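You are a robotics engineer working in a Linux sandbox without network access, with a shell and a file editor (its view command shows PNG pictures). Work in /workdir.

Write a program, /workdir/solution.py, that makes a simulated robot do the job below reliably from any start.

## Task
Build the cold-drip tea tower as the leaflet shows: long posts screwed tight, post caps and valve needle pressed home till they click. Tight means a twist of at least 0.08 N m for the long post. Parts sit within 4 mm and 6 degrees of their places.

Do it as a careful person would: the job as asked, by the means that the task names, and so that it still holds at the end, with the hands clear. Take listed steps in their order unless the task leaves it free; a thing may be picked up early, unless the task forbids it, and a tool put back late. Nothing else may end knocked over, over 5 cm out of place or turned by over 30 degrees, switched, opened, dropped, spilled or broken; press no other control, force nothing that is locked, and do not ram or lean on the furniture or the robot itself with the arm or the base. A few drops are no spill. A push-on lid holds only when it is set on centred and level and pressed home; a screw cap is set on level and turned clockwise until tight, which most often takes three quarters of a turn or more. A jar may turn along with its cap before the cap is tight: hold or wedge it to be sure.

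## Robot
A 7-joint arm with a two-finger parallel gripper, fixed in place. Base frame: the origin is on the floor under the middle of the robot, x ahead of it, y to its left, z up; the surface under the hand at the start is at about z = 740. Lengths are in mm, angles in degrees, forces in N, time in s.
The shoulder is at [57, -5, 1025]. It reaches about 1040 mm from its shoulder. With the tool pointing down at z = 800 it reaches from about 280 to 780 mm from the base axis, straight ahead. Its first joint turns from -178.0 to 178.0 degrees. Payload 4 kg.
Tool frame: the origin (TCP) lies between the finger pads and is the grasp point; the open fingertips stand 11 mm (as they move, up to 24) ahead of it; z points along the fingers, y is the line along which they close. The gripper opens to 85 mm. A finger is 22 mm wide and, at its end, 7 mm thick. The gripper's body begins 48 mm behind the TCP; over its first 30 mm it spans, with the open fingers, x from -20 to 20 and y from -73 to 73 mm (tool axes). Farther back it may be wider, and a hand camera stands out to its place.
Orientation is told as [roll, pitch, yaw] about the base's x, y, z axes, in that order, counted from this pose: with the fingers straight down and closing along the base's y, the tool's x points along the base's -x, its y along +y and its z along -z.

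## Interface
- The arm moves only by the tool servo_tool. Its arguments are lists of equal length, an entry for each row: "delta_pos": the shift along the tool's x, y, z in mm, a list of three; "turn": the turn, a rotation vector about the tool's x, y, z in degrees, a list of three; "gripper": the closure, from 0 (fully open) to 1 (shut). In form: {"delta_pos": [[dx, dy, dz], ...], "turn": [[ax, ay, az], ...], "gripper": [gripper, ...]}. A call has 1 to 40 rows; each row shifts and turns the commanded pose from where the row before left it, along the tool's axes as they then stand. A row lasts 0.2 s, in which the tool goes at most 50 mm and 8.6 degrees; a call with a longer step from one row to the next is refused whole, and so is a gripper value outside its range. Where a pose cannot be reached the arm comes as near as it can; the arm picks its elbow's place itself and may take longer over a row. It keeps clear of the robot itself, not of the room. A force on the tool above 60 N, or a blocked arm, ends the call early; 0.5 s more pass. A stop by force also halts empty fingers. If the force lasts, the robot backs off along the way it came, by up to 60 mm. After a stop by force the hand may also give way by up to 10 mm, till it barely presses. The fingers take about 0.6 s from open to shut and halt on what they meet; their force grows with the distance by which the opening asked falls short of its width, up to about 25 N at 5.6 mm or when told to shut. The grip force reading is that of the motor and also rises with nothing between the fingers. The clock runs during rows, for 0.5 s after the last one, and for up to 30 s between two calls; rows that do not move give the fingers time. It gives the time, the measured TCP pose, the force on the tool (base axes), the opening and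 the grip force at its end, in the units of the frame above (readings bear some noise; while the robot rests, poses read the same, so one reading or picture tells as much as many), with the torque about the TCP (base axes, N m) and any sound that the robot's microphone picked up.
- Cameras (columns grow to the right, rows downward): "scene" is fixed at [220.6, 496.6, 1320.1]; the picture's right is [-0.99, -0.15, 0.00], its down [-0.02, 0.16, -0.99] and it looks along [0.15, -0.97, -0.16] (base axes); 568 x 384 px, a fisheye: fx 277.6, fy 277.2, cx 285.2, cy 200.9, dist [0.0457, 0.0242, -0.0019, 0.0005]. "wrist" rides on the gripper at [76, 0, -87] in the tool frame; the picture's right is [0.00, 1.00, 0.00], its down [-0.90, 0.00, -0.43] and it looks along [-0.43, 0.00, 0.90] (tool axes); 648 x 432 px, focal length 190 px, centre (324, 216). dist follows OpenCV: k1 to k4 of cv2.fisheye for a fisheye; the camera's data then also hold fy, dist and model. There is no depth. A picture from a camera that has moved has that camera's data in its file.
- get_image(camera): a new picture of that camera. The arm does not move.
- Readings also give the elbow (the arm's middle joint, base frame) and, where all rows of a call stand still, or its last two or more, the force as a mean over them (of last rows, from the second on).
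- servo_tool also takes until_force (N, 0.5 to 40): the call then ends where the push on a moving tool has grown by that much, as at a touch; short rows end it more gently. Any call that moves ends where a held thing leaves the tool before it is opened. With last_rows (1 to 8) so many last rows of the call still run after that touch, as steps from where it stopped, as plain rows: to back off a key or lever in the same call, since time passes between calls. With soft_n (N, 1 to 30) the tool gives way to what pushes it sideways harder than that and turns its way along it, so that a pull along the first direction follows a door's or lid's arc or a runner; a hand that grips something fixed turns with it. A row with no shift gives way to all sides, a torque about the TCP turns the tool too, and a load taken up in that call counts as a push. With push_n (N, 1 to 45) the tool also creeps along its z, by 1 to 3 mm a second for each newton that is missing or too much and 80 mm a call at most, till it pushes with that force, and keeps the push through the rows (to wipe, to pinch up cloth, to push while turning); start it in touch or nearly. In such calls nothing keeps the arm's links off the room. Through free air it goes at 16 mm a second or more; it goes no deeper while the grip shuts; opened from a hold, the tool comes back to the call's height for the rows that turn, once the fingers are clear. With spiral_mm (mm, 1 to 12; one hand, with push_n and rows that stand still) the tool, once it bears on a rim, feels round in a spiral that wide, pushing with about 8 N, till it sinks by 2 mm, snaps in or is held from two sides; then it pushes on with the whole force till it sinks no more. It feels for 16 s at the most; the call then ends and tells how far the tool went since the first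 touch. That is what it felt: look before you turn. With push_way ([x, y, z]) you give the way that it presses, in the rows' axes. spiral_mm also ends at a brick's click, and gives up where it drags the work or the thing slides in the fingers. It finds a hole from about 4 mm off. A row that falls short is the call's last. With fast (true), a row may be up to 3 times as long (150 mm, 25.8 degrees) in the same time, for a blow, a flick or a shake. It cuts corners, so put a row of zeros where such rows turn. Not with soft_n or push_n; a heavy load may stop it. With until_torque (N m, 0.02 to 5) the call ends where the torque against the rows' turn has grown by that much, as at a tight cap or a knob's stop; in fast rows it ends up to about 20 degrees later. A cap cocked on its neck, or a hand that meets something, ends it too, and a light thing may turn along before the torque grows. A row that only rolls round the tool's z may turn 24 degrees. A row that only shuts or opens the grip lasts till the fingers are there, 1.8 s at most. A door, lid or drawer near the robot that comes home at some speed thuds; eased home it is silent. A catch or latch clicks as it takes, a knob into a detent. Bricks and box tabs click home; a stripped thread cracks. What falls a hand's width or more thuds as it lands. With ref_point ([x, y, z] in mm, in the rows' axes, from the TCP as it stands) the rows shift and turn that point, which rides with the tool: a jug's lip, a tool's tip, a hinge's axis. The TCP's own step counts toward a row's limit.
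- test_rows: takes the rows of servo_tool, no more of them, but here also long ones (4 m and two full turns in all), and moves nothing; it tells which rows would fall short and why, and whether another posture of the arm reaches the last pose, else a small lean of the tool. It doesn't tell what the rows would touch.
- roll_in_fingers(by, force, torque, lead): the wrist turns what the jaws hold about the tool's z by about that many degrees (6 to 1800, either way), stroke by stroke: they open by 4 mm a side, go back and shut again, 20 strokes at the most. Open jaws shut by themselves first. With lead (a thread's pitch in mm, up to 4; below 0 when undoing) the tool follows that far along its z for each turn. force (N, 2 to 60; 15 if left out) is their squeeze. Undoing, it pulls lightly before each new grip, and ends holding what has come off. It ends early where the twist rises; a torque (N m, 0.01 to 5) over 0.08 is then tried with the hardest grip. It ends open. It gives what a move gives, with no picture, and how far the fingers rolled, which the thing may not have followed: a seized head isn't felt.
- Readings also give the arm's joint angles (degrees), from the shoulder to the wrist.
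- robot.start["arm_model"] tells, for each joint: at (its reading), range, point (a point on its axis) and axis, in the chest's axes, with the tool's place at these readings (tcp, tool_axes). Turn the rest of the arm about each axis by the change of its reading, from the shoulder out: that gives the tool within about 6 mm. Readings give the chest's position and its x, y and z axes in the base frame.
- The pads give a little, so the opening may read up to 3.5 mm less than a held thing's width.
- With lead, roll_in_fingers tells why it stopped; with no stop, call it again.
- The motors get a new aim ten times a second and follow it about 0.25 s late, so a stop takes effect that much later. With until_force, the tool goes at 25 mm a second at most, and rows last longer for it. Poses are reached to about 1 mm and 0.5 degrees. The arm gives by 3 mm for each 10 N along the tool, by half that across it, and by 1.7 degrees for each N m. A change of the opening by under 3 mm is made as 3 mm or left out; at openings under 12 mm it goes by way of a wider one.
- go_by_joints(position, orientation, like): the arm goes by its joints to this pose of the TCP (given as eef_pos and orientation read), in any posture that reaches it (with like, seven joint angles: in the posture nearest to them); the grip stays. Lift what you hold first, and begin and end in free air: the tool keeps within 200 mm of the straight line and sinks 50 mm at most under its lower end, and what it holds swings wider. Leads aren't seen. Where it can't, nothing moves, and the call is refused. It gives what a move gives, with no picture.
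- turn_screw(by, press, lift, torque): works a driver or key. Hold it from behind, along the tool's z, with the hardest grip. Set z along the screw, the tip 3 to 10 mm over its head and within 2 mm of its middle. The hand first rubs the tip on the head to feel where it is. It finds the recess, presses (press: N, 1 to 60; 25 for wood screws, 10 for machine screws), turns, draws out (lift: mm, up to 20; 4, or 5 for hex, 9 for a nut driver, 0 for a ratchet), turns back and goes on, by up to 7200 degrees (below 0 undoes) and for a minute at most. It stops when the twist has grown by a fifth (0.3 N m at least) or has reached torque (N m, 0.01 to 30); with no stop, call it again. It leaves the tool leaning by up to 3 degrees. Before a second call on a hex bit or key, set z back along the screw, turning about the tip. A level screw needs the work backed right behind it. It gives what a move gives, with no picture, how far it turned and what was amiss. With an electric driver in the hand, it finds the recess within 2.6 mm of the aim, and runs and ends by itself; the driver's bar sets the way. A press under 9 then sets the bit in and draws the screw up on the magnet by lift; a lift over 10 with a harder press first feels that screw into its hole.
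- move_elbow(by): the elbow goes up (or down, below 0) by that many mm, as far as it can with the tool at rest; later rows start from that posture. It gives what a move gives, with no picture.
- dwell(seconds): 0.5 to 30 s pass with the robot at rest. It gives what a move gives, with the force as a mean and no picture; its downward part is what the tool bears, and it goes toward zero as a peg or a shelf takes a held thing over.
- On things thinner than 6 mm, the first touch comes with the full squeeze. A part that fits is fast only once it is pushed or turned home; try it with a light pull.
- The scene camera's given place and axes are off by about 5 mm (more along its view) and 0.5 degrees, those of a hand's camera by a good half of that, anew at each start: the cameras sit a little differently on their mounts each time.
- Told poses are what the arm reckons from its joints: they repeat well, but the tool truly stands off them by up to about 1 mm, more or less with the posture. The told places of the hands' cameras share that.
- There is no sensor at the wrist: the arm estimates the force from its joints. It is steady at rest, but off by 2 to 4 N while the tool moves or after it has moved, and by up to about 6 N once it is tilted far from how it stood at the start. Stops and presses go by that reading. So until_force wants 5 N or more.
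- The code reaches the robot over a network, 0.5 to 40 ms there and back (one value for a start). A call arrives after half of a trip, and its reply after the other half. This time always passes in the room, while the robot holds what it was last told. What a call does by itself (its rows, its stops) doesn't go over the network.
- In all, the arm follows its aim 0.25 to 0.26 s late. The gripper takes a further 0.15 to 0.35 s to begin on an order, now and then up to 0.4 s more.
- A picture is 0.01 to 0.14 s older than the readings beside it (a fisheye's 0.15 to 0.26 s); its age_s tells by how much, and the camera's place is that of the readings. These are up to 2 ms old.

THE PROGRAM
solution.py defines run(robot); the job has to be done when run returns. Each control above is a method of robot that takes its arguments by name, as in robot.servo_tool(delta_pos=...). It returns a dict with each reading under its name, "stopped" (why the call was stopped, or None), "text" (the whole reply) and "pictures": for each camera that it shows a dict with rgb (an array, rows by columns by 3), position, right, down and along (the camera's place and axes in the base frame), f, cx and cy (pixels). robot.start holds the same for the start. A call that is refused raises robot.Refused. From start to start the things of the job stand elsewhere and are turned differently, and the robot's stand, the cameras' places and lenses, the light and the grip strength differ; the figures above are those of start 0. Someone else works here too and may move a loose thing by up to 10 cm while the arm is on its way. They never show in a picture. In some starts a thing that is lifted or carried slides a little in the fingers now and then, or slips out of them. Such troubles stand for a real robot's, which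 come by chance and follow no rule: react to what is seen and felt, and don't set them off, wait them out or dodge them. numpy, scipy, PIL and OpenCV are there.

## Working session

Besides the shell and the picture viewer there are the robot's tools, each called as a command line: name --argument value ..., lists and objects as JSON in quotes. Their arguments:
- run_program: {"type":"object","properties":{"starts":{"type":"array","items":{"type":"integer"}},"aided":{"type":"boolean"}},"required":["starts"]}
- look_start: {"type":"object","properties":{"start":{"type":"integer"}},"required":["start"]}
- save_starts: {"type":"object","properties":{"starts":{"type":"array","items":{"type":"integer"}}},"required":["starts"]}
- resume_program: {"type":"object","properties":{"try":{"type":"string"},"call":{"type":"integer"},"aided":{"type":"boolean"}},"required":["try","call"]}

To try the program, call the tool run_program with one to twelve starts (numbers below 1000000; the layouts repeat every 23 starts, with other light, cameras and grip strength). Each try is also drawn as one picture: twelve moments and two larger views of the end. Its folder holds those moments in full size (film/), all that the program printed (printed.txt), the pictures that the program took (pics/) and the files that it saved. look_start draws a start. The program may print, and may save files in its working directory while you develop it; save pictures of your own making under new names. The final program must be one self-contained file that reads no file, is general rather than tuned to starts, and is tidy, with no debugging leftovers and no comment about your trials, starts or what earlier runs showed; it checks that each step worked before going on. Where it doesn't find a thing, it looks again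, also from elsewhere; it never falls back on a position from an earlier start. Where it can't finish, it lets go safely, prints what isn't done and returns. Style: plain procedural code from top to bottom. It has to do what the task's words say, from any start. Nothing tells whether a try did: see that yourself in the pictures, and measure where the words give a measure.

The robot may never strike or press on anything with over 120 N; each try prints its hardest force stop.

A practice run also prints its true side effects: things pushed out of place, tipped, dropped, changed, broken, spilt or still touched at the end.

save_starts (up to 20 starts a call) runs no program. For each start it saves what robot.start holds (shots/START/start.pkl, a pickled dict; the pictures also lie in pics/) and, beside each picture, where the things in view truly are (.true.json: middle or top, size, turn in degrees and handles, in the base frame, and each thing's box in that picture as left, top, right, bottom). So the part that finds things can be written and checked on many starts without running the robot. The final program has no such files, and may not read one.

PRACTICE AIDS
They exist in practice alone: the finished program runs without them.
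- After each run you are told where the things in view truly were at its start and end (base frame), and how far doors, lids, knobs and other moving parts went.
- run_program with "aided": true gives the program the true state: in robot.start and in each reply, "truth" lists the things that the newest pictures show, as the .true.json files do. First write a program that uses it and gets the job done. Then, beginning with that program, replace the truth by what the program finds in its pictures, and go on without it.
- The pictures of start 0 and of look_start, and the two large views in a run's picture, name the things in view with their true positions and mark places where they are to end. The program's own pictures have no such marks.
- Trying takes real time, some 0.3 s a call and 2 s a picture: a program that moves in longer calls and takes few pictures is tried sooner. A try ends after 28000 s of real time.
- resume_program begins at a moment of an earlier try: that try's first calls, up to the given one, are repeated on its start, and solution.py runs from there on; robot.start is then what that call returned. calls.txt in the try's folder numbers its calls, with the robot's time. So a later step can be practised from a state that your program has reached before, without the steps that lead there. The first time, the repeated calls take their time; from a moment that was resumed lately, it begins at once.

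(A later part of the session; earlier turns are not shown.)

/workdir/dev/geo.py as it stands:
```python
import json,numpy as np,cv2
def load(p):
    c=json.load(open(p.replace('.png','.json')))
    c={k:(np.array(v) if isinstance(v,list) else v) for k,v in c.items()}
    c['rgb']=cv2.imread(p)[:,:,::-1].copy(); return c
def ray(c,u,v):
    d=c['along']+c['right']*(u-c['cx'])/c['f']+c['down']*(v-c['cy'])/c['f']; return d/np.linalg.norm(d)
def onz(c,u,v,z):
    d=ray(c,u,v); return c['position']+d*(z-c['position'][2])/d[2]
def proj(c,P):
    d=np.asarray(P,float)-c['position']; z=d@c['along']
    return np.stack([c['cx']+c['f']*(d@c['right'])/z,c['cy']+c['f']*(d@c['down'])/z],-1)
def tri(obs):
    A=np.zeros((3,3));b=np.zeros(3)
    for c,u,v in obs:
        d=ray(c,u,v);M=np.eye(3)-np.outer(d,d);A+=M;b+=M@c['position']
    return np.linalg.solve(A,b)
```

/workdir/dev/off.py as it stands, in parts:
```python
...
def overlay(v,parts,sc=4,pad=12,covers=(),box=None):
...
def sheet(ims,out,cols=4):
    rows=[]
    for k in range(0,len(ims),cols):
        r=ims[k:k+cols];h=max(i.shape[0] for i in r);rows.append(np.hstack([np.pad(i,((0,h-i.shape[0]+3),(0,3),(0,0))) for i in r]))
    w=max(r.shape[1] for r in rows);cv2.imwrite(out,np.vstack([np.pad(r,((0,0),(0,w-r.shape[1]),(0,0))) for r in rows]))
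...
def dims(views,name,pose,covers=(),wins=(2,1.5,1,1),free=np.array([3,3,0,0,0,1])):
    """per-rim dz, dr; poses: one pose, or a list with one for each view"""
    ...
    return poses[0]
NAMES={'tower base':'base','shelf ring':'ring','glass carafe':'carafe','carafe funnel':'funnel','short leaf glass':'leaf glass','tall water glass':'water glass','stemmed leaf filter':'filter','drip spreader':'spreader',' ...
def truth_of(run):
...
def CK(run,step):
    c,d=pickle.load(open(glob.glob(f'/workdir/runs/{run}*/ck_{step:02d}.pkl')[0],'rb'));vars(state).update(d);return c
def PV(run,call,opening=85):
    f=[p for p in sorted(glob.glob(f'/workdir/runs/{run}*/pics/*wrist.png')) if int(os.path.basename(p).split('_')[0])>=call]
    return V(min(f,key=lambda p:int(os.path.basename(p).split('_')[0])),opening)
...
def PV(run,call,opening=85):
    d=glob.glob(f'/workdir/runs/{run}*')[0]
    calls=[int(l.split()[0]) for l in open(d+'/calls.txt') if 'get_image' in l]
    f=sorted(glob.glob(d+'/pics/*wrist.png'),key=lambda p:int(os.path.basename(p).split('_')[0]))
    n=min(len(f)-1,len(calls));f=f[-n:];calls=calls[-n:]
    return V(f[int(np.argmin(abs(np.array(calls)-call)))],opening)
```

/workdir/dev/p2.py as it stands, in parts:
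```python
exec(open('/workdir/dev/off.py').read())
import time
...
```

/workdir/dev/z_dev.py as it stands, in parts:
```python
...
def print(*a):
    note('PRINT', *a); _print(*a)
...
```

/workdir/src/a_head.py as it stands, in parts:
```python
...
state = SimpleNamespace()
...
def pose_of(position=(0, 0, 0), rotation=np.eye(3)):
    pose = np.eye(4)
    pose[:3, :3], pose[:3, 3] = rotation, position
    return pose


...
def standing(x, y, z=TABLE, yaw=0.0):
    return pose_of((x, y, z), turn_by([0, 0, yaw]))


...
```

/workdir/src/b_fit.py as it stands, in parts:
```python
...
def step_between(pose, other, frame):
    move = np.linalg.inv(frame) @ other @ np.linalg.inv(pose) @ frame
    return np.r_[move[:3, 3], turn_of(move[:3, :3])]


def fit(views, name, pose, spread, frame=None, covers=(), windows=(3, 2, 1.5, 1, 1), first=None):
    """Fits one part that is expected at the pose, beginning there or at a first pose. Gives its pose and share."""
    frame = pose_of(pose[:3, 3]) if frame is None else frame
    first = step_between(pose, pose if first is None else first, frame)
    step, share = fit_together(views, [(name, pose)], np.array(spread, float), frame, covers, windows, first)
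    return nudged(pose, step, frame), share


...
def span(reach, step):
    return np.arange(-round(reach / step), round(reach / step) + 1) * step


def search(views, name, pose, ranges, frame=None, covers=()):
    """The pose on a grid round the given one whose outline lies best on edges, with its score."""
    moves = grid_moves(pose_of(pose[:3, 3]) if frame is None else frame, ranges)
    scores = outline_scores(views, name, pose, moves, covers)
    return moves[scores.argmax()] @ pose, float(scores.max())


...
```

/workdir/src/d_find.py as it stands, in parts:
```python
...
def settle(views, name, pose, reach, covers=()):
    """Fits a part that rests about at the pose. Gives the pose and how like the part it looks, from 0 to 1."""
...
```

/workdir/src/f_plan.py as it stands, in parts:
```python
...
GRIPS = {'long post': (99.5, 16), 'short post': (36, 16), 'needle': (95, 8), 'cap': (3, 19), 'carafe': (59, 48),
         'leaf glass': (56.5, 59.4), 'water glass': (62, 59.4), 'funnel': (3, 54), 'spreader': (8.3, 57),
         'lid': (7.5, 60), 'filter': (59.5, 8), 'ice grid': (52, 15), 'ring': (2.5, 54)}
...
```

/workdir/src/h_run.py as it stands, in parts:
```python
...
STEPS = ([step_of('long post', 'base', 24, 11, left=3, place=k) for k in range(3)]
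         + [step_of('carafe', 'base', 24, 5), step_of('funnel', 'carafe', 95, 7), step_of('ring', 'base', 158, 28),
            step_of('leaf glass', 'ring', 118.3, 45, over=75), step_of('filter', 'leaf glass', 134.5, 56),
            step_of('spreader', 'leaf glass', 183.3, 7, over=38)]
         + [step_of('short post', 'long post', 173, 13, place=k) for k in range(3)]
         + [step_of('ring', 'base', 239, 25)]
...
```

View /workdir/v/a.png

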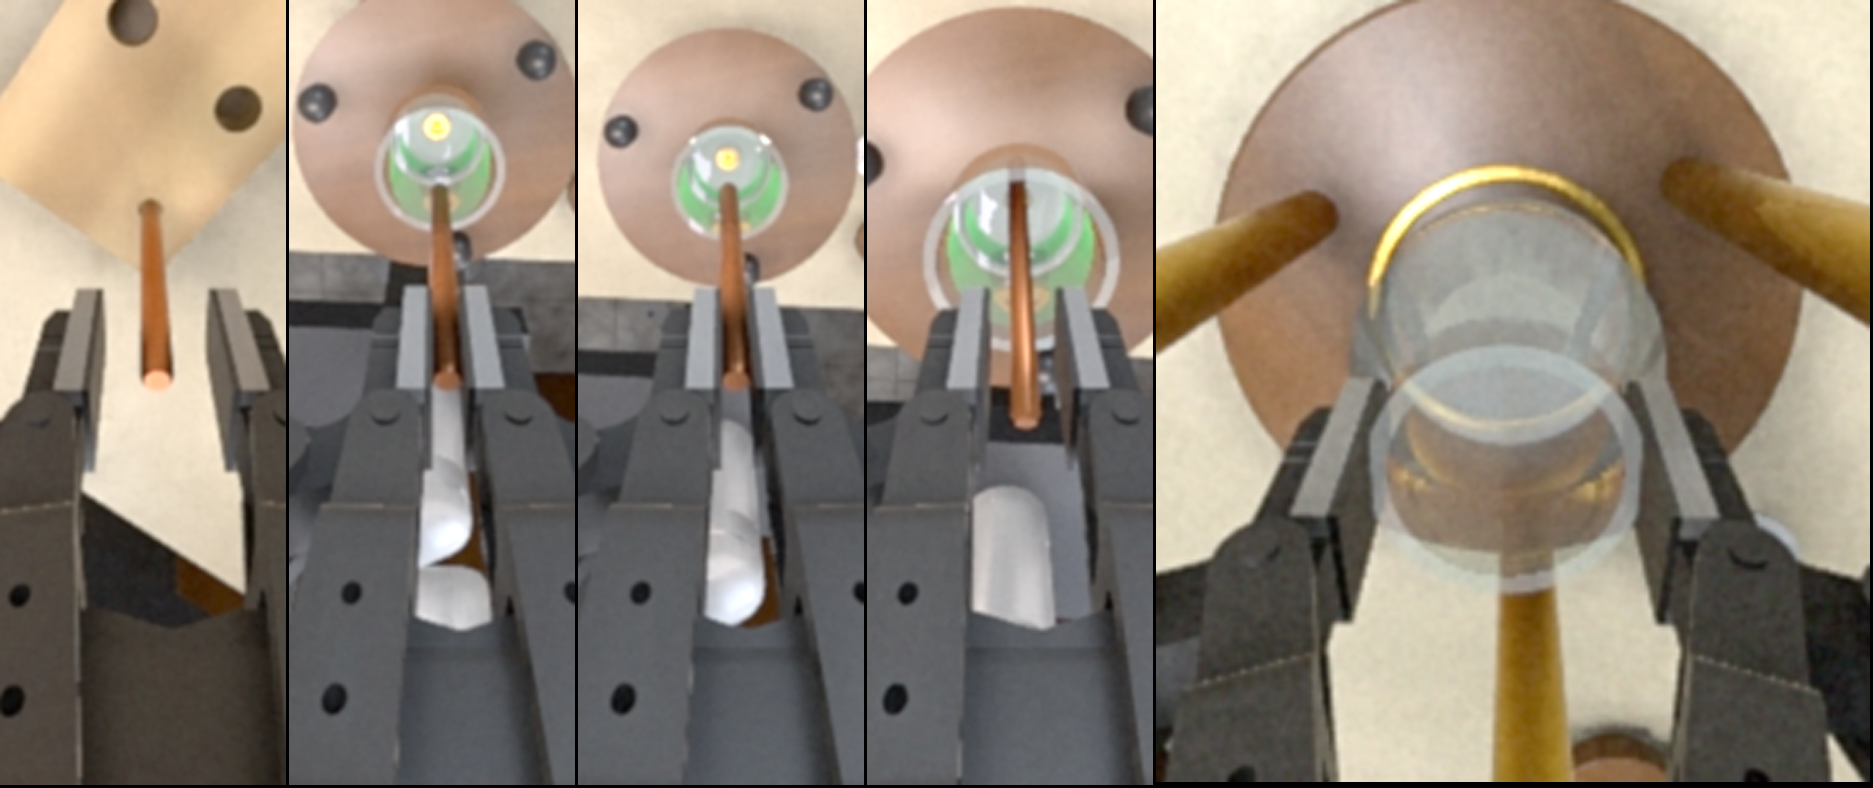

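```bash
cd /workdir && cat > dev/q.py <<'E'
exec(open('/workdir/dev/off.py').read())
import re
def calls(run,step):
    f=glob.glob(f'/workdir/runs/{run}*')[0];t=open(f+'/log.txt' if os.path.exists(f+'/log.txt') else f+'/printed.txt').read()
    t=t.split(f'STEP {step} ')[1].split('STEP')[0];out={}
    for c,k in re.findall(r'\[(\d+)\] +(\w+)',t): out.setdefault(k,[]).append(int(c))
    w=re.findall(r'way \[([^\]]*)\].*open ([\d.]+) tilt ([\d.]+)',t)[-1]
    return out,np.array(w[0].split(),float),float(w[1]),float(w[2])
ims=[]
for run,steps in (('017_start27',(3,4,5,7,8,12,13,14,16,17,18)),('015',(3,4,5,6,7,8))):
  for st in steps:
    CK(run,st);name=STEPS[st].name;c,p,op,tilt=calls(run,st)
    part=min((t for t in state.things if t.name==name and not t.built),key=lambda t:np.linalg.norm(t.pose[:3,3]-p[:3]))
    if name=='spreader' and run=='015': part.pose=standing(*p[:2])
    vh=PV(run,c['hover'][-1],op);vc=PV(run,c['close'][-1],op);vd=PV(run,c['held'][0],GRIPS[name][1])
    pose=settle([vh],name,part.pose,6)[0]
    pc,sh=fit([vc],name,pose,[3,3,3,.5,.5,1 if name=='ring' else 0]);p2,sh2=fit([vh,vc],name,pose,[3,3,3,.3,.3,1 if name=='ring' else 0])
    e=vd.tool@np.linalg.inv(vc.tool)@pc;pads=vd.tool@pose_of([0,0,20])
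    first,_=search([vd],name,e,{0:span(6,1.5),1:span(1.5,1.5),2:span(6,1.5),4:span(6,1.5)},pads)
    pd,sd=fit([vd],name,e,[4,1,4,.5,4,1 if name=='ring' else 0],pads,first=first)
    print(run,name,tilt,'close z %.2f %.2f both z %.2f %.2f'%(pc[2,3]-pose[2,3],sh,p2[2,3]-pose[2,3],sh2),'moved in hand',step_between(e,pd,pads),'%.2f'%sd)
    if name in('needle','filter','ice grid','cap') and run!='015':
        dims([vh,vc],name,p2,wins=(1.5,),free=np.array([1,1,0,0,0,0]));ims+=[overlay(vc,[(name,p2)],500),overlay(vd,[(name,e)],500)]
sheet(ims,'v/a.png',10)
E
python dev/q.py; sed -n '1,/^def calls/p;/^def calls/,/^    return out/p' dev/q.py | sed -n '/^import re/,$p' | awk '!s[$0]++' >> dev/off.py
```

```text
017_start27 carafe 0.0 close z 1.04 0.59 both z 1.04 0.59 moved in hand [ 0.95  0.02 -0.5   0.47  1.62 -0.  ] 0.49
017_start27 funnel 20.0 close z 0.34 0.68 both z -0.62 0.80 moved in hand [-4.53  0.46  4.66 -0.14 -2.47 -0.  ] 0.73
017_start27 ring 0.0 close z 0.68 0.91 both z 0.71 0.91 moved in hand [-0.8   0.65  3.72 -0.17  0.02 -0.21] 0.95
017_start27 filter 0.0 close z 2.42 0.88 both z 2.50 0.89 moved in hand [ 3.02 -0.56 -1.08  0.15 -0.78 -0.  ] 0.69
filter [ 323.39 -376.4   742.5    -0.22   -0.21   -0.  ]
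   ('limb', 3, 4) n 318 good 0.74 z 3.00 r 3.85 sd [1.28 0.04]
   ('rim', 0, 20.5) n 133 good 0.89 z 2.31 r 20.57 sd [0.49 0.11]
   ('rim', 3, 4) n 32 good 0.93 z 2.60 r 3.78 sd [0.67 0.19]
   ('rim', 3, 20.5) n 263 good 0.93 z 2.60 r 20.63 sd [0.16 0.05]
   ('rim', 73.5, 4) n 56 good 0.21 z 74.43 r 4.26 sd [0.26 0.15]
017_start27 spreader 0.0 close z 0.41 0.73 both z -0.25 0.62 moved in hand [-0.96 -1.02 -0.21  0.04 -1.06  0.  ] 0.70
017_start27 ring 0.0 close z 0.60 0.91 both z 0.61 0.91 moved in hand [-0.82  0.63  1.66 -0.28 -0.02 -0.03] 0.94
017_start27 cap 0.0 close z -0.69 0.88 both z -0.85 0.92 moved in hand [ 0.46 -0.38 -0.73  0.03 -1.11  0.  ] 0.69
cap [316.91  68.56 739.15  -0.02   0.    -0.  ]
   ('limb', 0, 9.5) n 56 good 0.74 z 0.00 r 9.37 sd [1.28 0.09]
   ('rim', 0, 9.5) n 72 good 0.90 z -0.68 r 9.18 sd [0.33 0.12]
   ('rim', 12, 9.5) n 43 good 0.78 z 12.46 r 9.63 sd [0.58 0.11]
   ('rim', 15.5, 8.6) n 52 good 0.73 z 14.54 r 9.14 sd [0.39 0.18]
   ('rim', 18.5, 6.4) n 21 good 0.95 z 18.26 r 6.60 sd [0.66 0.5 ]
017_start27 cap 0.0 close z 0.65 0.81 both z 0.11 0.86 moved in hand [-1.14 -0.73  0.51  0.06  0.85  0.  ] 0.59
cap [ 400.62 -442.23  740.11   -0.02    0.05   -0.  ]
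   ('limb', 0, 9.5) n 56 good 0.75 z -0.00 r 9.46 sd [1.28 0.08]
   ('rim', 0, 9.5) n 73 good 0.47 z -0.45 r 9.28 sd [0.54 0.16]
   ('rim', 12, 9.5) n 44 good 0.75 z 12.57 r 9.60 sd [0.56 0.11]
   ('rim', 15.5, 8.6) n 53 good 0.75 z 14.52 r 9.14 sd [0.37 0.17]
   ('rim', 18.5, 6.4) n 22 good 0.93 z 18.14 r 6.71 sd [0.63 0.47]
017_start27 water glass 0.0 close z 0.52 0.57 both z 0.43 0.58 moved in hand [ 0.05 -0.38  0.26 -0.05  0.04 -0.  ] 0.47
017_start27 needle 0.0 close z -3.04 0.96 both z -3.08 0.95 moved in hand [-3.99  0.8   3.7   0.09  0.63 -0.  ] 0.76
needle [446.83 382.08 742.92  -0.04   0.04  -0.  ]
   ('limb', 0, 4) n 378 good 0.87 z -0.00 r 3.93 sd [1.28 0.03]
   ('rim', 118, 4) n 51 good 0.40 z 117.78 r 4.05 sd [0.27 0.12]
017_start27 ice grid 0.0 close z 0.86 0.77 both z 0.58 0.86 moved in hand [ 2.18  0.29 -1.52 -0.08 -0.82  0.  ] 0.79
ice grid [ 463.81 -157.78  740.58    0.04    0.05    0.  ]
   ('limb', 3, 7.5) n 280 good 0.70 z 3.00 r 7.41 sd [1.28 0.04]
   ('rim', 0, 25) n 137 good 0.78 z 1.92 r 25.12 sd [0.53 0.11]
   ('rim', 3, 7.5) n 55 good 0.56 z 2.21 r 7.57 sd [0.7  0.19]
   ('rim', 3, 25) n 268 good 0.84 z 2.51 r 25.24 sd [0.17 0.05]
   ('rim', 66, 4.75) n 66 good 0.85 z 65.07 r 4.44 sd [0.14 0.07]
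   ('rim', 66, 7.5) n 104 good 0.56 z 65.23 r 6.70 sd [0.18 0.09]
015 carafe 10.0 close z 0.46 0.52 both z 0.56 0.54 moved in hand [-0.26  0.31  0.62 -0.03  0.23  0.  ] 0.39
015 funnel 0.0 close z -0.36 0.93 both z -0.49 0.83 moved in hand [-1.55  0.1  -0.69 -0.37 -0.75 -0.  ] 0.83
015 ring 0.0 close z -0.45 0.93 both z -0.46 0.91 moved in hand [ 1.08  0.64 -1.47 -0.06 -0.2  -0.72] 0.92
015 leaf glass 10.0 close z -0.04 0.62 both z -0.06 0.58 moved in hand [-1.6   0.05  1.04  0.5   0.93  0.  ] 0.60
015 filter 0.0 close z 1.55 0.87 both z 2.09 0.89 moved in hand [ 2.42  1.23 -0.99  0.32 -0.95  0.  ] 0.84
015 spreader 0.0 close z -0.17 0.67 both z -0.33 0.65 moved in hand [-2.14 -0.37  1.6  -0.25 -0.24  0.  ] 0.71
```

View /workdir/v/a.png

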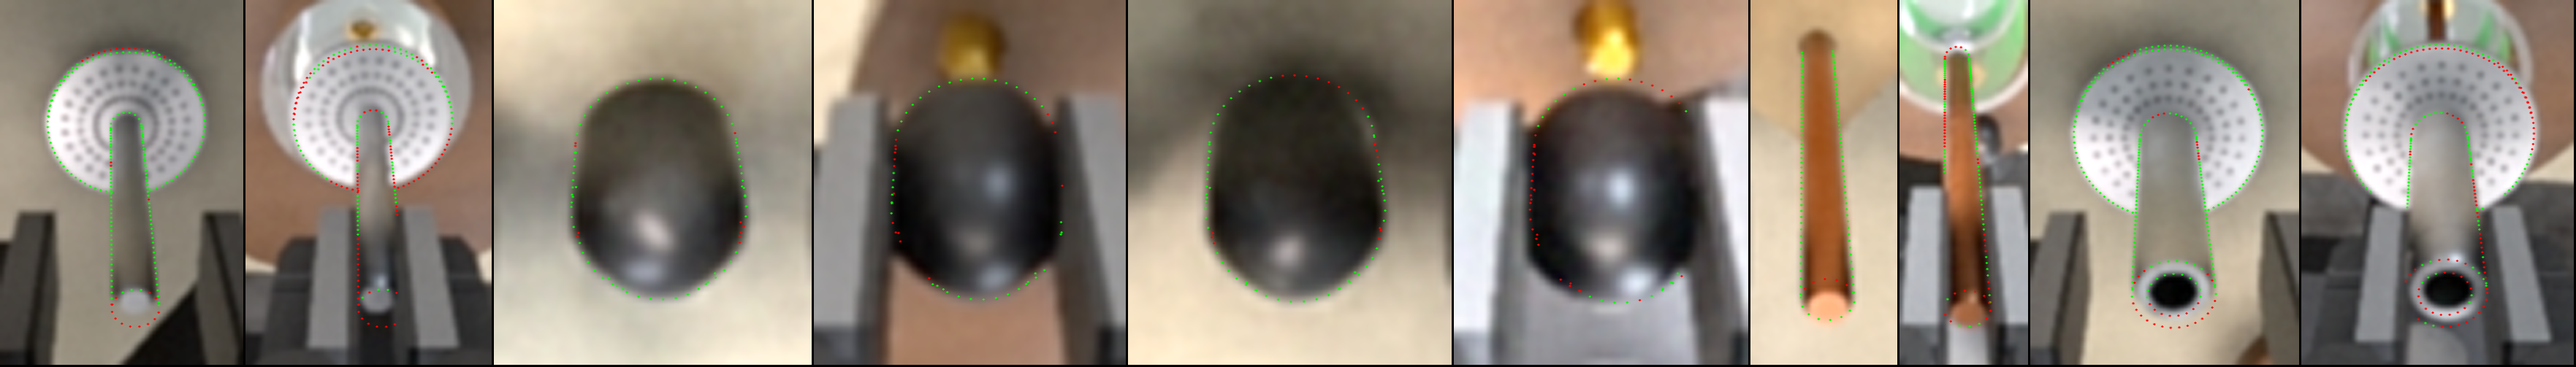

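```bash
cd /workdir && ls && wc -l src/*.py dev/*.py && cat src/a_head.py src/b_fit.py
```

```text
dev
pics
runs
shots
solution.py
src
start0
v
   109 src/a_head.py
   264 src/b_fit.py
   255 src/c_move.py
   286 src/d_find.py
   134 src/e_look.py
    94 src/f_plan.py
   209 src/g_work.py
   123 src/h_run.py
    14 dev/build.py
    11 dev/crop.py
    17 dev/geo.py
    17 dev/kin.py
    16 dev/leaf.py
    93 dev/lib0.py
     6 dev/m1.py
    16 dev/m2.py
     6 dev/m3.py
    65 dev/meas.py
    11 dev/mont.py
    12 dev/o1.py
    12 dev/o2.py
    92 dev/off.py
    23 dev/p1.py
    10 dev/p2.py
    24 dev/q.py
    14 dev/s1.py
    29 dev/s2.py
    40 dev/s3.py
    16 dev/s4.py
    22 dev/s5.py
     9 dev/s6.py
    10 dev/sub.py
    19 dev/t1.py
    11 dev/t2.py
    19 dev/t3.py
     6 dev/tr.py
    46 dev/z_dev.py
  2160 total
"""Builds the cold-drip tea tower in the order of its leaflet.

Every part is known as a stack of round segments. The program finds the parts by colour and
outline in the wrist camera's pictures, measures each held part and its seat in the same picture,
lowers it under a force guard and looks at the result. Lengths are in mm, angles in degrees.
A pose is a 4 x 4 matrix; a part's origin is the middle of its foot and its z is its axis.
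"""
from functools import cache
from types import SimpleNamespace

import cv2
import numpy as np
from scipy.spatial.transform import Rotation

TABLE = 740.0
RACK_FLOOR, RACK_TOP = TABLE + 6, TABLE + 30
UP = np.array([0.0, 0.0, 1.0])
POST_CIRCLE = 66.0
POST_PLACES = [(POST_CIRCLE * np.cos(a), POST_CIRCLE * np.sin(a)) for a in np.radians([90, 210, 330])]


def segment(z0, z1, r0, r1=None, bore=0.0, at=(0.0, 0.0)):
    """A round piece from height z0 (radius r0) to z1 (radius r1); without a radius it is a hole."""
    return SimpleNamespace(z0=z0, z1=z1, r0=r0, r1=r0 if r1 is None else r1, bore=bore, at=np.array(at))


def post(shoulder, top):
    return [segment(0, shoulder, 7.94), segment(shoulder, top - 2.3, 3.95), segment(top - 2.3, top, 3.95, 2.5)]


SHAPES = {
    'base': [segment(3, 23.3, 94.5), segment(24, 29, 43, bore=39.9)]
            + [segment(24, 34.7, 2.7, at=place) for place in POST_PLACES],
    'ring': [segment(0, 15, 80, bore=26)] + [segment(0, 15, 0, bore=4.4, at=place) for place in POST_PLACES],
    'long post': post(134, 162),
    'short post': post(66, 91),
    'needle': [segment(0, 118, 4)],
    'carafe': [segment(0, 31, 38), segment(31, 56, 38, 24), segment(56, 78, 24, bore=20.4)],
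    'leaf glass': [segment(0, 9.5, 6.8), segment(9.5, 54, 24.8), segment(54, 72, 29.7, bore=21.5)],
    'water glass': [segment(0, 9.5, 6.8), segment(9.5, 40, 24.8), segment(40, 94, 29.7, bore=26)],
    'funnel': [segment(0, 7, 19.5), segment(7, 16.5, 27)],
    'spreader': [segment(0, 7, 20.5), segment(7, 16.5, 28.5, bore=8.9)],
    'lid': [segment(0, 6, 25), segment(6, 16.5, 30, bore=8.4)],
    'filter': [segment(0, 3, 20.5), segment(3, 73.5, 4)],
    'ice grid': [segment(0, 3, 25), segment(3, 66, 7.5, bore=4.75)],
    'cap': [segment(0, 12, 9.5), segment(12, 15.5, 9.5, 8.6), segment(15.5, 18.5, 8.6, 6.4), segment(18.5, 20.5, 6.4, 3)],
}
SHAPES['base marks'] = SHAPES['base'][2:]
SHAPES['ring marks'] = [segment(15, 15, 0, bore=4.4, at=place) for place in POST_PLACES]
RACKED = ('long post', 'short post', 'needle')
GLASSES = ('carafe', 'leaf glass', 'water glass')

state = SimpleNamespace()


# ---------------------------------------------------------------- geometry

def pose_of(position=(0, 0, 0), rotation=np.eye(3)):
    pose = np.eye(4)
    pose[:3, :3], pose[:3, 3] = rotation, position
    return pose


def turn_by(vector):
    return Rotation.from_rotvec(np.asarray(vector, float), degrees=True).as_matrix()


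def turn_of(rotation):
    return Rotation.from_matrix(rotation).as_rotvec(degrees=True)


def standing(x, y, z=TABLE, yaw=0.0):
    return pose_of((x, y, z), turn_by([0, 0, yaw]))


def carried(pose, points):
    return np.asarray(points, float) @ pose[:3, :3].T + pose[:3, 3]


def shifted(pose, shift):
    return pose_of(shift) @ pose


def nudged(pose, step, frame):
    """The pose moved by step: a shift along the frame's axes and a turn about them."""
    return frame @ pose_of(step[:3], turn_by(step[3:])) @ np.linalg.inv(frame) @ pose


def unit(vectors):
    return vectors / (np.linalg.norm(vectors, axis=-1, keepdims=True) + 1e-12)


def lean_of(pose):
    return np.degrees(np.arccos(np.clip(pose[2, 2], -1, 1)))


def yaw_of(pose):
    return np.degrees(np.arctan2(pose[1, 0], pose[0, 0]))


def wrapped(angle, period=360.0):
    return (angle + period / 2) % period - period / 2


def finger_reach(opening):
    """How far the fingertips stand ahead of the TCP."""
    return min(24.5, np.sqrt(57.15 ** 2 - (opening / 2 - 5.2) ** 2) - 32.3)


# ---------------------------------------------------------------- outlines in pictures

def view_of(picture, tool, opening):
    """A picture with its gradients and its camera's pose."""
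    axes = np.stack([picture['right'], picture['down'], picture['along']], 1)
    told = pose_of(picture['position'], Rotation.from_matrix(axes).as_matrix())
    image = cv2.GaussianBlur(picture['rgb'].astype(np.float32), (0, 0), 0.6)
    linear = cv2.GaussianBlur(picture['rgb'].astype(np.float32) ** 2 / 255, (0, 0), 0.6)
    light = cv2.GaussianBlur(linear, (0, 0), 8.0) + 15
    slope = [cv2.Scharr(linear, cv2.CV_32F, *axis) / 32 / light for axis in ((1, 0), (0, 1))]
    slope = [2.2 * s - 1.2 * s.mean(2, keepdims=True) for s in slope]  # hue tells more than shading does
    noise = max(float(np.median(np.linalg.norm(slope[0][:230], axis=2))), 0.014)
    view = SimpleNamespace(told=told, told_f=picture['f'], centre=np.array([picture['cx'], picture['cy']]) - 0.5,
                           image=image, slope=[s / noise for s in slope], tool=tool, opening=opening, masks={})
    correct_camera(view)
    return view


def correct_camera(view):
    view.camera = view.told @ pose_of(state.mount[:3], turn_by(state.mount[3:6]))
    view.f = view.told_f * (1 + state.mount[6] / 100)


def in_camera(view, points):
    return (points - view.camera[:3, 3]) @ view.camera[:3, :3]


def project(view, points):
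    local = in_camera(view, points)
    return view.centre + view.f * local[..., :2] / np.maximum(local[..., 2:], 1.0)


def sample(image, pixels, how=cv2.INTER_LINEAR):
    grid = pixels.reshape(-1, pixels.shape[-2], 2).astype(np.float32)
    return cv2.remap(image, grid, None, how).reshape(pixels.shape[:-1] + image.shape[2:])


def behind_shape(points, eye, shape, pose, margin):
    """Which points a shape, grown by the margin, hides from the eye."""
    inverse = np.linalg.inv(pose)
    start = carried(inverse, points)
    way = carried(inverse, eye) - start + 1e-9
    hidden = np.zeros(len(points), bool)
    for piece in shape:
        if not piece.r0:
            continue
        ends = (np.array([[piece.z0 - margin], [piece.z1 + margin]]) - start[:, 2]) / way[:, 2]
        first, last = np.clip(np.sort(ends, 0), 0, 1)
        side = start[:, :2] - piece.at
        nearest = np.clip(-(side * way[:, :2]).sum(1) / (way[:, :2] ** 2).sum(1), first, last)
        radii = [np.linalg.norm(side + t[:, None] * way[:, :2], axis=1) for t in (nearest, first, last)]
        outside = np.interp(start[:, 2] + nearest * way[:, 2], [piece.z0, piece.z1], [piece.r0, piece.r1])
        hidden |= (last > first) & (radii[0] < outside + margin) & (np.maximum(*radii[1:]) > piece.bore - margin)
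    return hidden


def gripper_boxes(opening):
    """Fingers, links and body as boxes (lowest corner, highest corner) in the tool's frame."""
    half, tip = opening / 2, finger_reach(opening)
    right = [((-11.5, half, tip - 38), (11.5, half + 8, tip + 0.5)),
             ((-9, half + 7, tip - 40), (9, half + 15, tip - 6)),
             ((-19, max(half - 6, 5), tip - 56), (19, half + 32, tip - 37)),
             ((-20, max(half / 2 - 4, 5), -80), (20, min(half + 45, 73), tip - 54))]
    left = [((lo[0], -hi[1], lo[2]), (hi[0], -lo[1], hi[2])) for lo, hi in right]
    return np.array(right + left + [((-20, -40, -140), (20, 40, -47)), ((-38, -40, -140), (38, 40, -72))], float)


def behind_gripper(view, points):
    inverse = np.linalg.inv(view.tool)
    start = carried(inverse, points)[:, None, None]
    way = carried(inverse, view.camera[:3, 3]) - start + 1e-9
    ends = (gripper_boxes(view.opening) - start) / way
    return (np.maximum(ends.min(2).max(2), 0) < np.minimum(ends.max(2).min(2), 1)).any(1)


def in_sight(view, points, covers=(), border=4):
    """Which points lie in the picture, hidden neither by the gripper nor by the covering (name, pose) pairs."""
    pixels = project(view, points)
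    size = np.array(view.image.shape[1::-1])
    seen = (pixels > border).all(1) & (pixels < size - border).all(1) & (in_camera(view, points)[:, 2] > 20)
    seen &= ~behind_gripper(view, points)
    for name, pose in covers:
        seen &= ~behind_shape(points, view.camera[:3, 3], SHAPES[name], pose, 0.7)
    return seen


def outline(view, name, pose, covers=(), spacing=2.0):
    """The visible points of a part's rims and flanks, with the outline's normals in the picture."""
    shape = SHAPES[name]
    eye = carried(np.linalg.inv(pose), view.camera[:3, 3])
    gap = spacing * np.linalg.norm(eye - [0, 0, shape[-1].z1 / 2]) / view.f
    points, ways, rims = [], [], set()
    for piece in shape:
        for z, radius in ((piece.z0, piece.r0), (piece.z1, piece.r1), (piece.z0, piece.bore), (piece.z1, piece.bore)):
            if radius:
                rims.add((*piece.at, z, radius))
        if piece.r0 and piece.z1 - piece.z0 > 5:
            z = np.arange(piece.z0 + gap / 2, piece.z1, gap)
            flare = (piece.r1 - piece.r0) / (piece.z1 - piece.z0)
            radius = piece.r0 + flare * (z - piece.z0)
            side = eye[:2] - piece.at
            cosine = (piece.r0 + flare * (eye[2] - piece.z0)) / np.linalg.norm(side)
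            if abs(cosine) < 0.98:
                for angle in np.arctan2(side[1], side[0]) + np.array([-1, 1]) * np.arccos(cosine):
                    out = np.array([np.cos(angle), np.sin(angle)])
                    points.append(np.c_[piece.at + radius[:, None] * out, z])
                    ways.append(np.tile(np.r_[flare * out, 1], (len(z), 1)))
    for x, y, z, radius in sorted(rims):
        angle = np.linspace(0, 2 * np.pi, int(np.clip(2 * np.pi * radius / gap, 12, 160)), endpoint=False)
        points.append(np.c_[x + radius * np.cos(angle), y + radius * np.sin(angle), z + 0 * angle])
        ways.append(np.c_[-np.sin(angle), np.cos(angle), 0 * angle])
    points, ways = carried(pose, np.concatenate(points)), np.concatenate(ways) @ pose[:3, :3].T
    seen = in_sight(view, points, covers)
    if name not in GLASSES:
        seen &= ~behind_shape(points, view.camera[:3, 3], shape, pose, -0.15)
    if name in RACKED and pose[2, 2] > 0.9 and pose[2, 3] < RACK_FLOOR + 8:
        seen &= points[:, 2] > RACK_TOP
    if name == 'cap':  # a dome has no edge but its silhouette
        seen &= ~behind_shape(2 * points - view.camera[:3, 3], view.camera[:3, 3], shape, pose, -0.4)
    points, ways = points[seen], ways[seen]
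    along = unit(project(view, points + 0.1 * ways) - project(view, points))
    return points, np.stack([along[:, 1], -along[:, 0]], 1)


def edge_strength(view, pixels, normals, how=cv2.INTER_LINEAR):
    """The change of colour across the normals, in units of the picture's noise."""
    across = sum(sample(view.slope[k], pixels, how) * normals[..., k:k + 1] for k in (0, 1))
    return np.sqrt((across ** 2).sum(-1))


def nearest_edges(view, points, normals, window):
    """How far each outline point lies from the picture's edge along its normal, and that edge's weight."""
    offsets = np.arange(-window - 0.5, window + 0.51, 0.5)
    pixels = project(view, points)[:, None] + offsets[:, None] * normals[:, None]
    strength = edge_strength(view, pixels, normals[:, None], cv2.INTER_CUBIC)
    before, here, after = strength[:, :-2], strength[:, 1:-1], strength[:, 2:]
    merit = ((here >= before) & (here > after)) * np.sqrt(here) * np.exp(-0.5 * (offsets[1:-1] / window) ** 2)
    pick = np.arange(len(points)), merit.argmax(1)
    before, here, after = before[pick], here[pick], after[pick]
    distance = offsets[1:-1][pick[1]] + 0.25 * (after - before) / np.maximum(2 * here - before - after, 1e-6)
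    weight = (merit[pick] > 0) * np.clip((here - 1.5) / 4.0, 0, 1)
    return np.where(weight > 0, distance, 0.0), weight


def pixel_rates(view, points, normals, frame):
    """Pixels along the normals for each mm of shift and each degree of turn in the frame."""
    local = in_camera(view, points)
    rate = np.c_[normals, -(normals * local[:, :2]).sum(1) / local[:, 2]] * (view.f / local[:, 2:])
    rate = rate @ view.camera[:3, :3].T
    turning = np.radians(np.cross(points - frame[:3, 3], rate))
    return np.c_[rate @ frame[:3, :3], turning @ frame[:3, :3]]


def match_weights(distance, weight, window):
    """Weights that shut out edges far from the outline; neighbouring points count as partly one."""
    return 2.0 * weight / (1 + (distance / (0.3 * window + 0.05)) ** 2)


def fit_together(views, parts, spread, frame, covers=(), windows=(3, 2, 1.5, 1, 1), first=np.zeros(6)):
    """Moves the outlines of (name, pose) pairs as one body onto the pictures' edges, beginning at a first step.

    spread says how far the body may be off in the six ways of the frame (0: not at all).
    Gives the step in these six ways and the share of the outlines that lies on an edge.
    """
    stiffness = 1 / np.maximum(spread, 1e-3) ** 2
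    gone, drawn_at, share = first, np.inf, 0.0
    for window in windows:
        if abs(gone - drawn_at).max() > 0.7:
            drawn_at, undo = gone, np.linalg.inv(nudged(np.eye(4), gone, frame))
            lines = [(view, *outline(view, name, nudged(pose, gone, frame), [cover for cover in covers if cover[1] is not pose]))
                     for view in views for name, pose in parts]
        if sum(len(points) for _, points, _ in lines) < 12:
            return gone, 0.0
        moved = [(view, carried(nudged(undo, gone, frame), points), normals) for view, points, normals in lines if len(points)]
        rate = np.concatenate([pixel_rates(*line, frame) for line in moved])
        distance, weight = np.concatenate([nearest_edges(*line, window) for line in moved], axis=1)
        step = np.zeros(6)
        for _ in range(4):
            weighted = rate.T * match_weights(distance - rate @ step, weight, window)
            step = np.linalg.solve(weighted @ rate + np.diag(stiffness), weighted @ distance - stiffness * gone)
        gone = gone + step
        share = float(np.mean(np.minimum(2 * weight, 1) * (abs(distance - rate @ step) < 0.7)))
    return gone, share


def step_between(pose, other, frame):
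    move = np.linalg.inv(frame) @ other @ np.linalg.inv(pose) @ frame
    return np.r_[move[:3, 3], turn_of(move[:3, :3])]


def fit(views, name, pose, spread, frame=None, covers=(), windows=(3, 2, 1.5, 1, 1), first=None):
    """Fits one part that is expected at the pose, beginning there or at a first pose. Gives its pose and share."""
    frame = pose_of(pose[:3, 3]) if frame is None else frame
    first = step_between(pose, pose if first is None else first, frame)
    step, share = fit_together(views, [(name, pose)], np.array(spread, float), frame, covers, windows, first)
    return nudged(pose, step, frame), share


def outline_scores(views, name, pose, moves, covers=()):
    """How well the part's outline lies on edges after each of the moves (poses applied in the base frame)."""
    total, count = np.zeros(len(moves)), 0
    for view in views:
        points, normals = outline(view, name, pose, covers, spacing=3.0)
        if len(points):
            moved = points @ moves[:, :3, :3].transpose(0, 2, 1) + moves[:, None, :3, 3]
            strength = edge_strength(view, project(view, moved), normals[None])
            total += (strength ** 2 / (strength ** 2 + 16)).sum(1)
            count += len(points)
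    return total / max(count, 30)


def grid_moves(frame, ranges):
    """All moves in the frame that combine the given values; ranges maps one of the six ways to its values."""
    steps = np.zeros((int(np.prod([len(values) for values in ranges.values()])), 6))
    for way, values in zip(ranges, np.meshgrid(*ranges.values())):
        steps[:, way] = values.ravel()
    moves = np.tile(np.eye(4), (len(steps), 1, 1))
    moves[:, :3, :3], moves[:, :3, 3] = turn_by(steps[:, 3:]), steps[:, :3]
    return frame @ moves @ np.linalg.inv(frame)


def span(reach, step):
    return np.arange(-round(reach / step), round(reach / step) + 1) * step


def search(views, name, pose, ranges, frame=None, covers=()):
    """The pose on a grid round the given one whose outline lies best on edges, with its score."""
    moves = grid_moves(pose_of(pose[:3, 3]) if frame is None else frame, ranges)
    scores = outline_scores(views, name, pose, moves, covers)
    return moves[scores.argmax()] @ pose, float(scores.max())


def calibrate(views, parts):
    """Finds the camera's true mount and focal length from standing parts seen from several sides."""
    names, poses = [name for name, _ in parts], [pose for _, pose in parts]
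    spread = np.r_[3, 3, 3, 0.4, 0.4, 0.4, 0.7, np.full(3 * len(parts), 30)]
    for window in (4, 4, 3, 2, 1.5, 1, 1):
        rates, distances, weights = [], [], []
        for view in views:
            for k, name in enumerate(names):
                points, normals = outline(view, name, poses[k])
                if len(points):
                    rate = np.zeros((len(points), len(spread)))
                    rate[:, :6] = -pixel_rates(view, points, normals, view.camera)
                    rate[:, 6] = ((project(view, points) - view.centre) * normals).sum(1) / 100
                    rate[:, 7 + 3 * k:10 + 3 * k] = pixel_rates(view, points, normals, pose_of(poses[k][:3, 3]))[:, [0, 1, 5]]
                    distance, weight = nearest_edges(view, points, normals, window)
                    rates.append(rate)
                    distances.append(distance)
                    weights.append(weight)
        rate, distance, weight = map(np.concatenate, (rates, distances, weights))
        gone = np.r_[state.mount, np.zeros(3 * len(parts))]
        step = np.zeros(len(spread))
        for _ in range(4):
            weighted = rate.T * match_weights(distance - rate @ step, weight, window)
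            step = np.linalg.solve(weighted @ rate + np.diag(spread ** -2), weighted @ distance - gone / spread ** 2)
        state.mount = state.mount + step[:7]
        for k, (x, y, yaw) in enumerate(step[7:].reshape(-1, 3)):
            poses[k] = nudged(poses[k], np.array([x, y, 0, 0, 0, yaw]), pose_of(poses[k][:3, 3]))
        for view in views:
            correct_camera(view)
    return poses, float(np.median(abs(distance - rate @ step)[weight > 0.5]))
```

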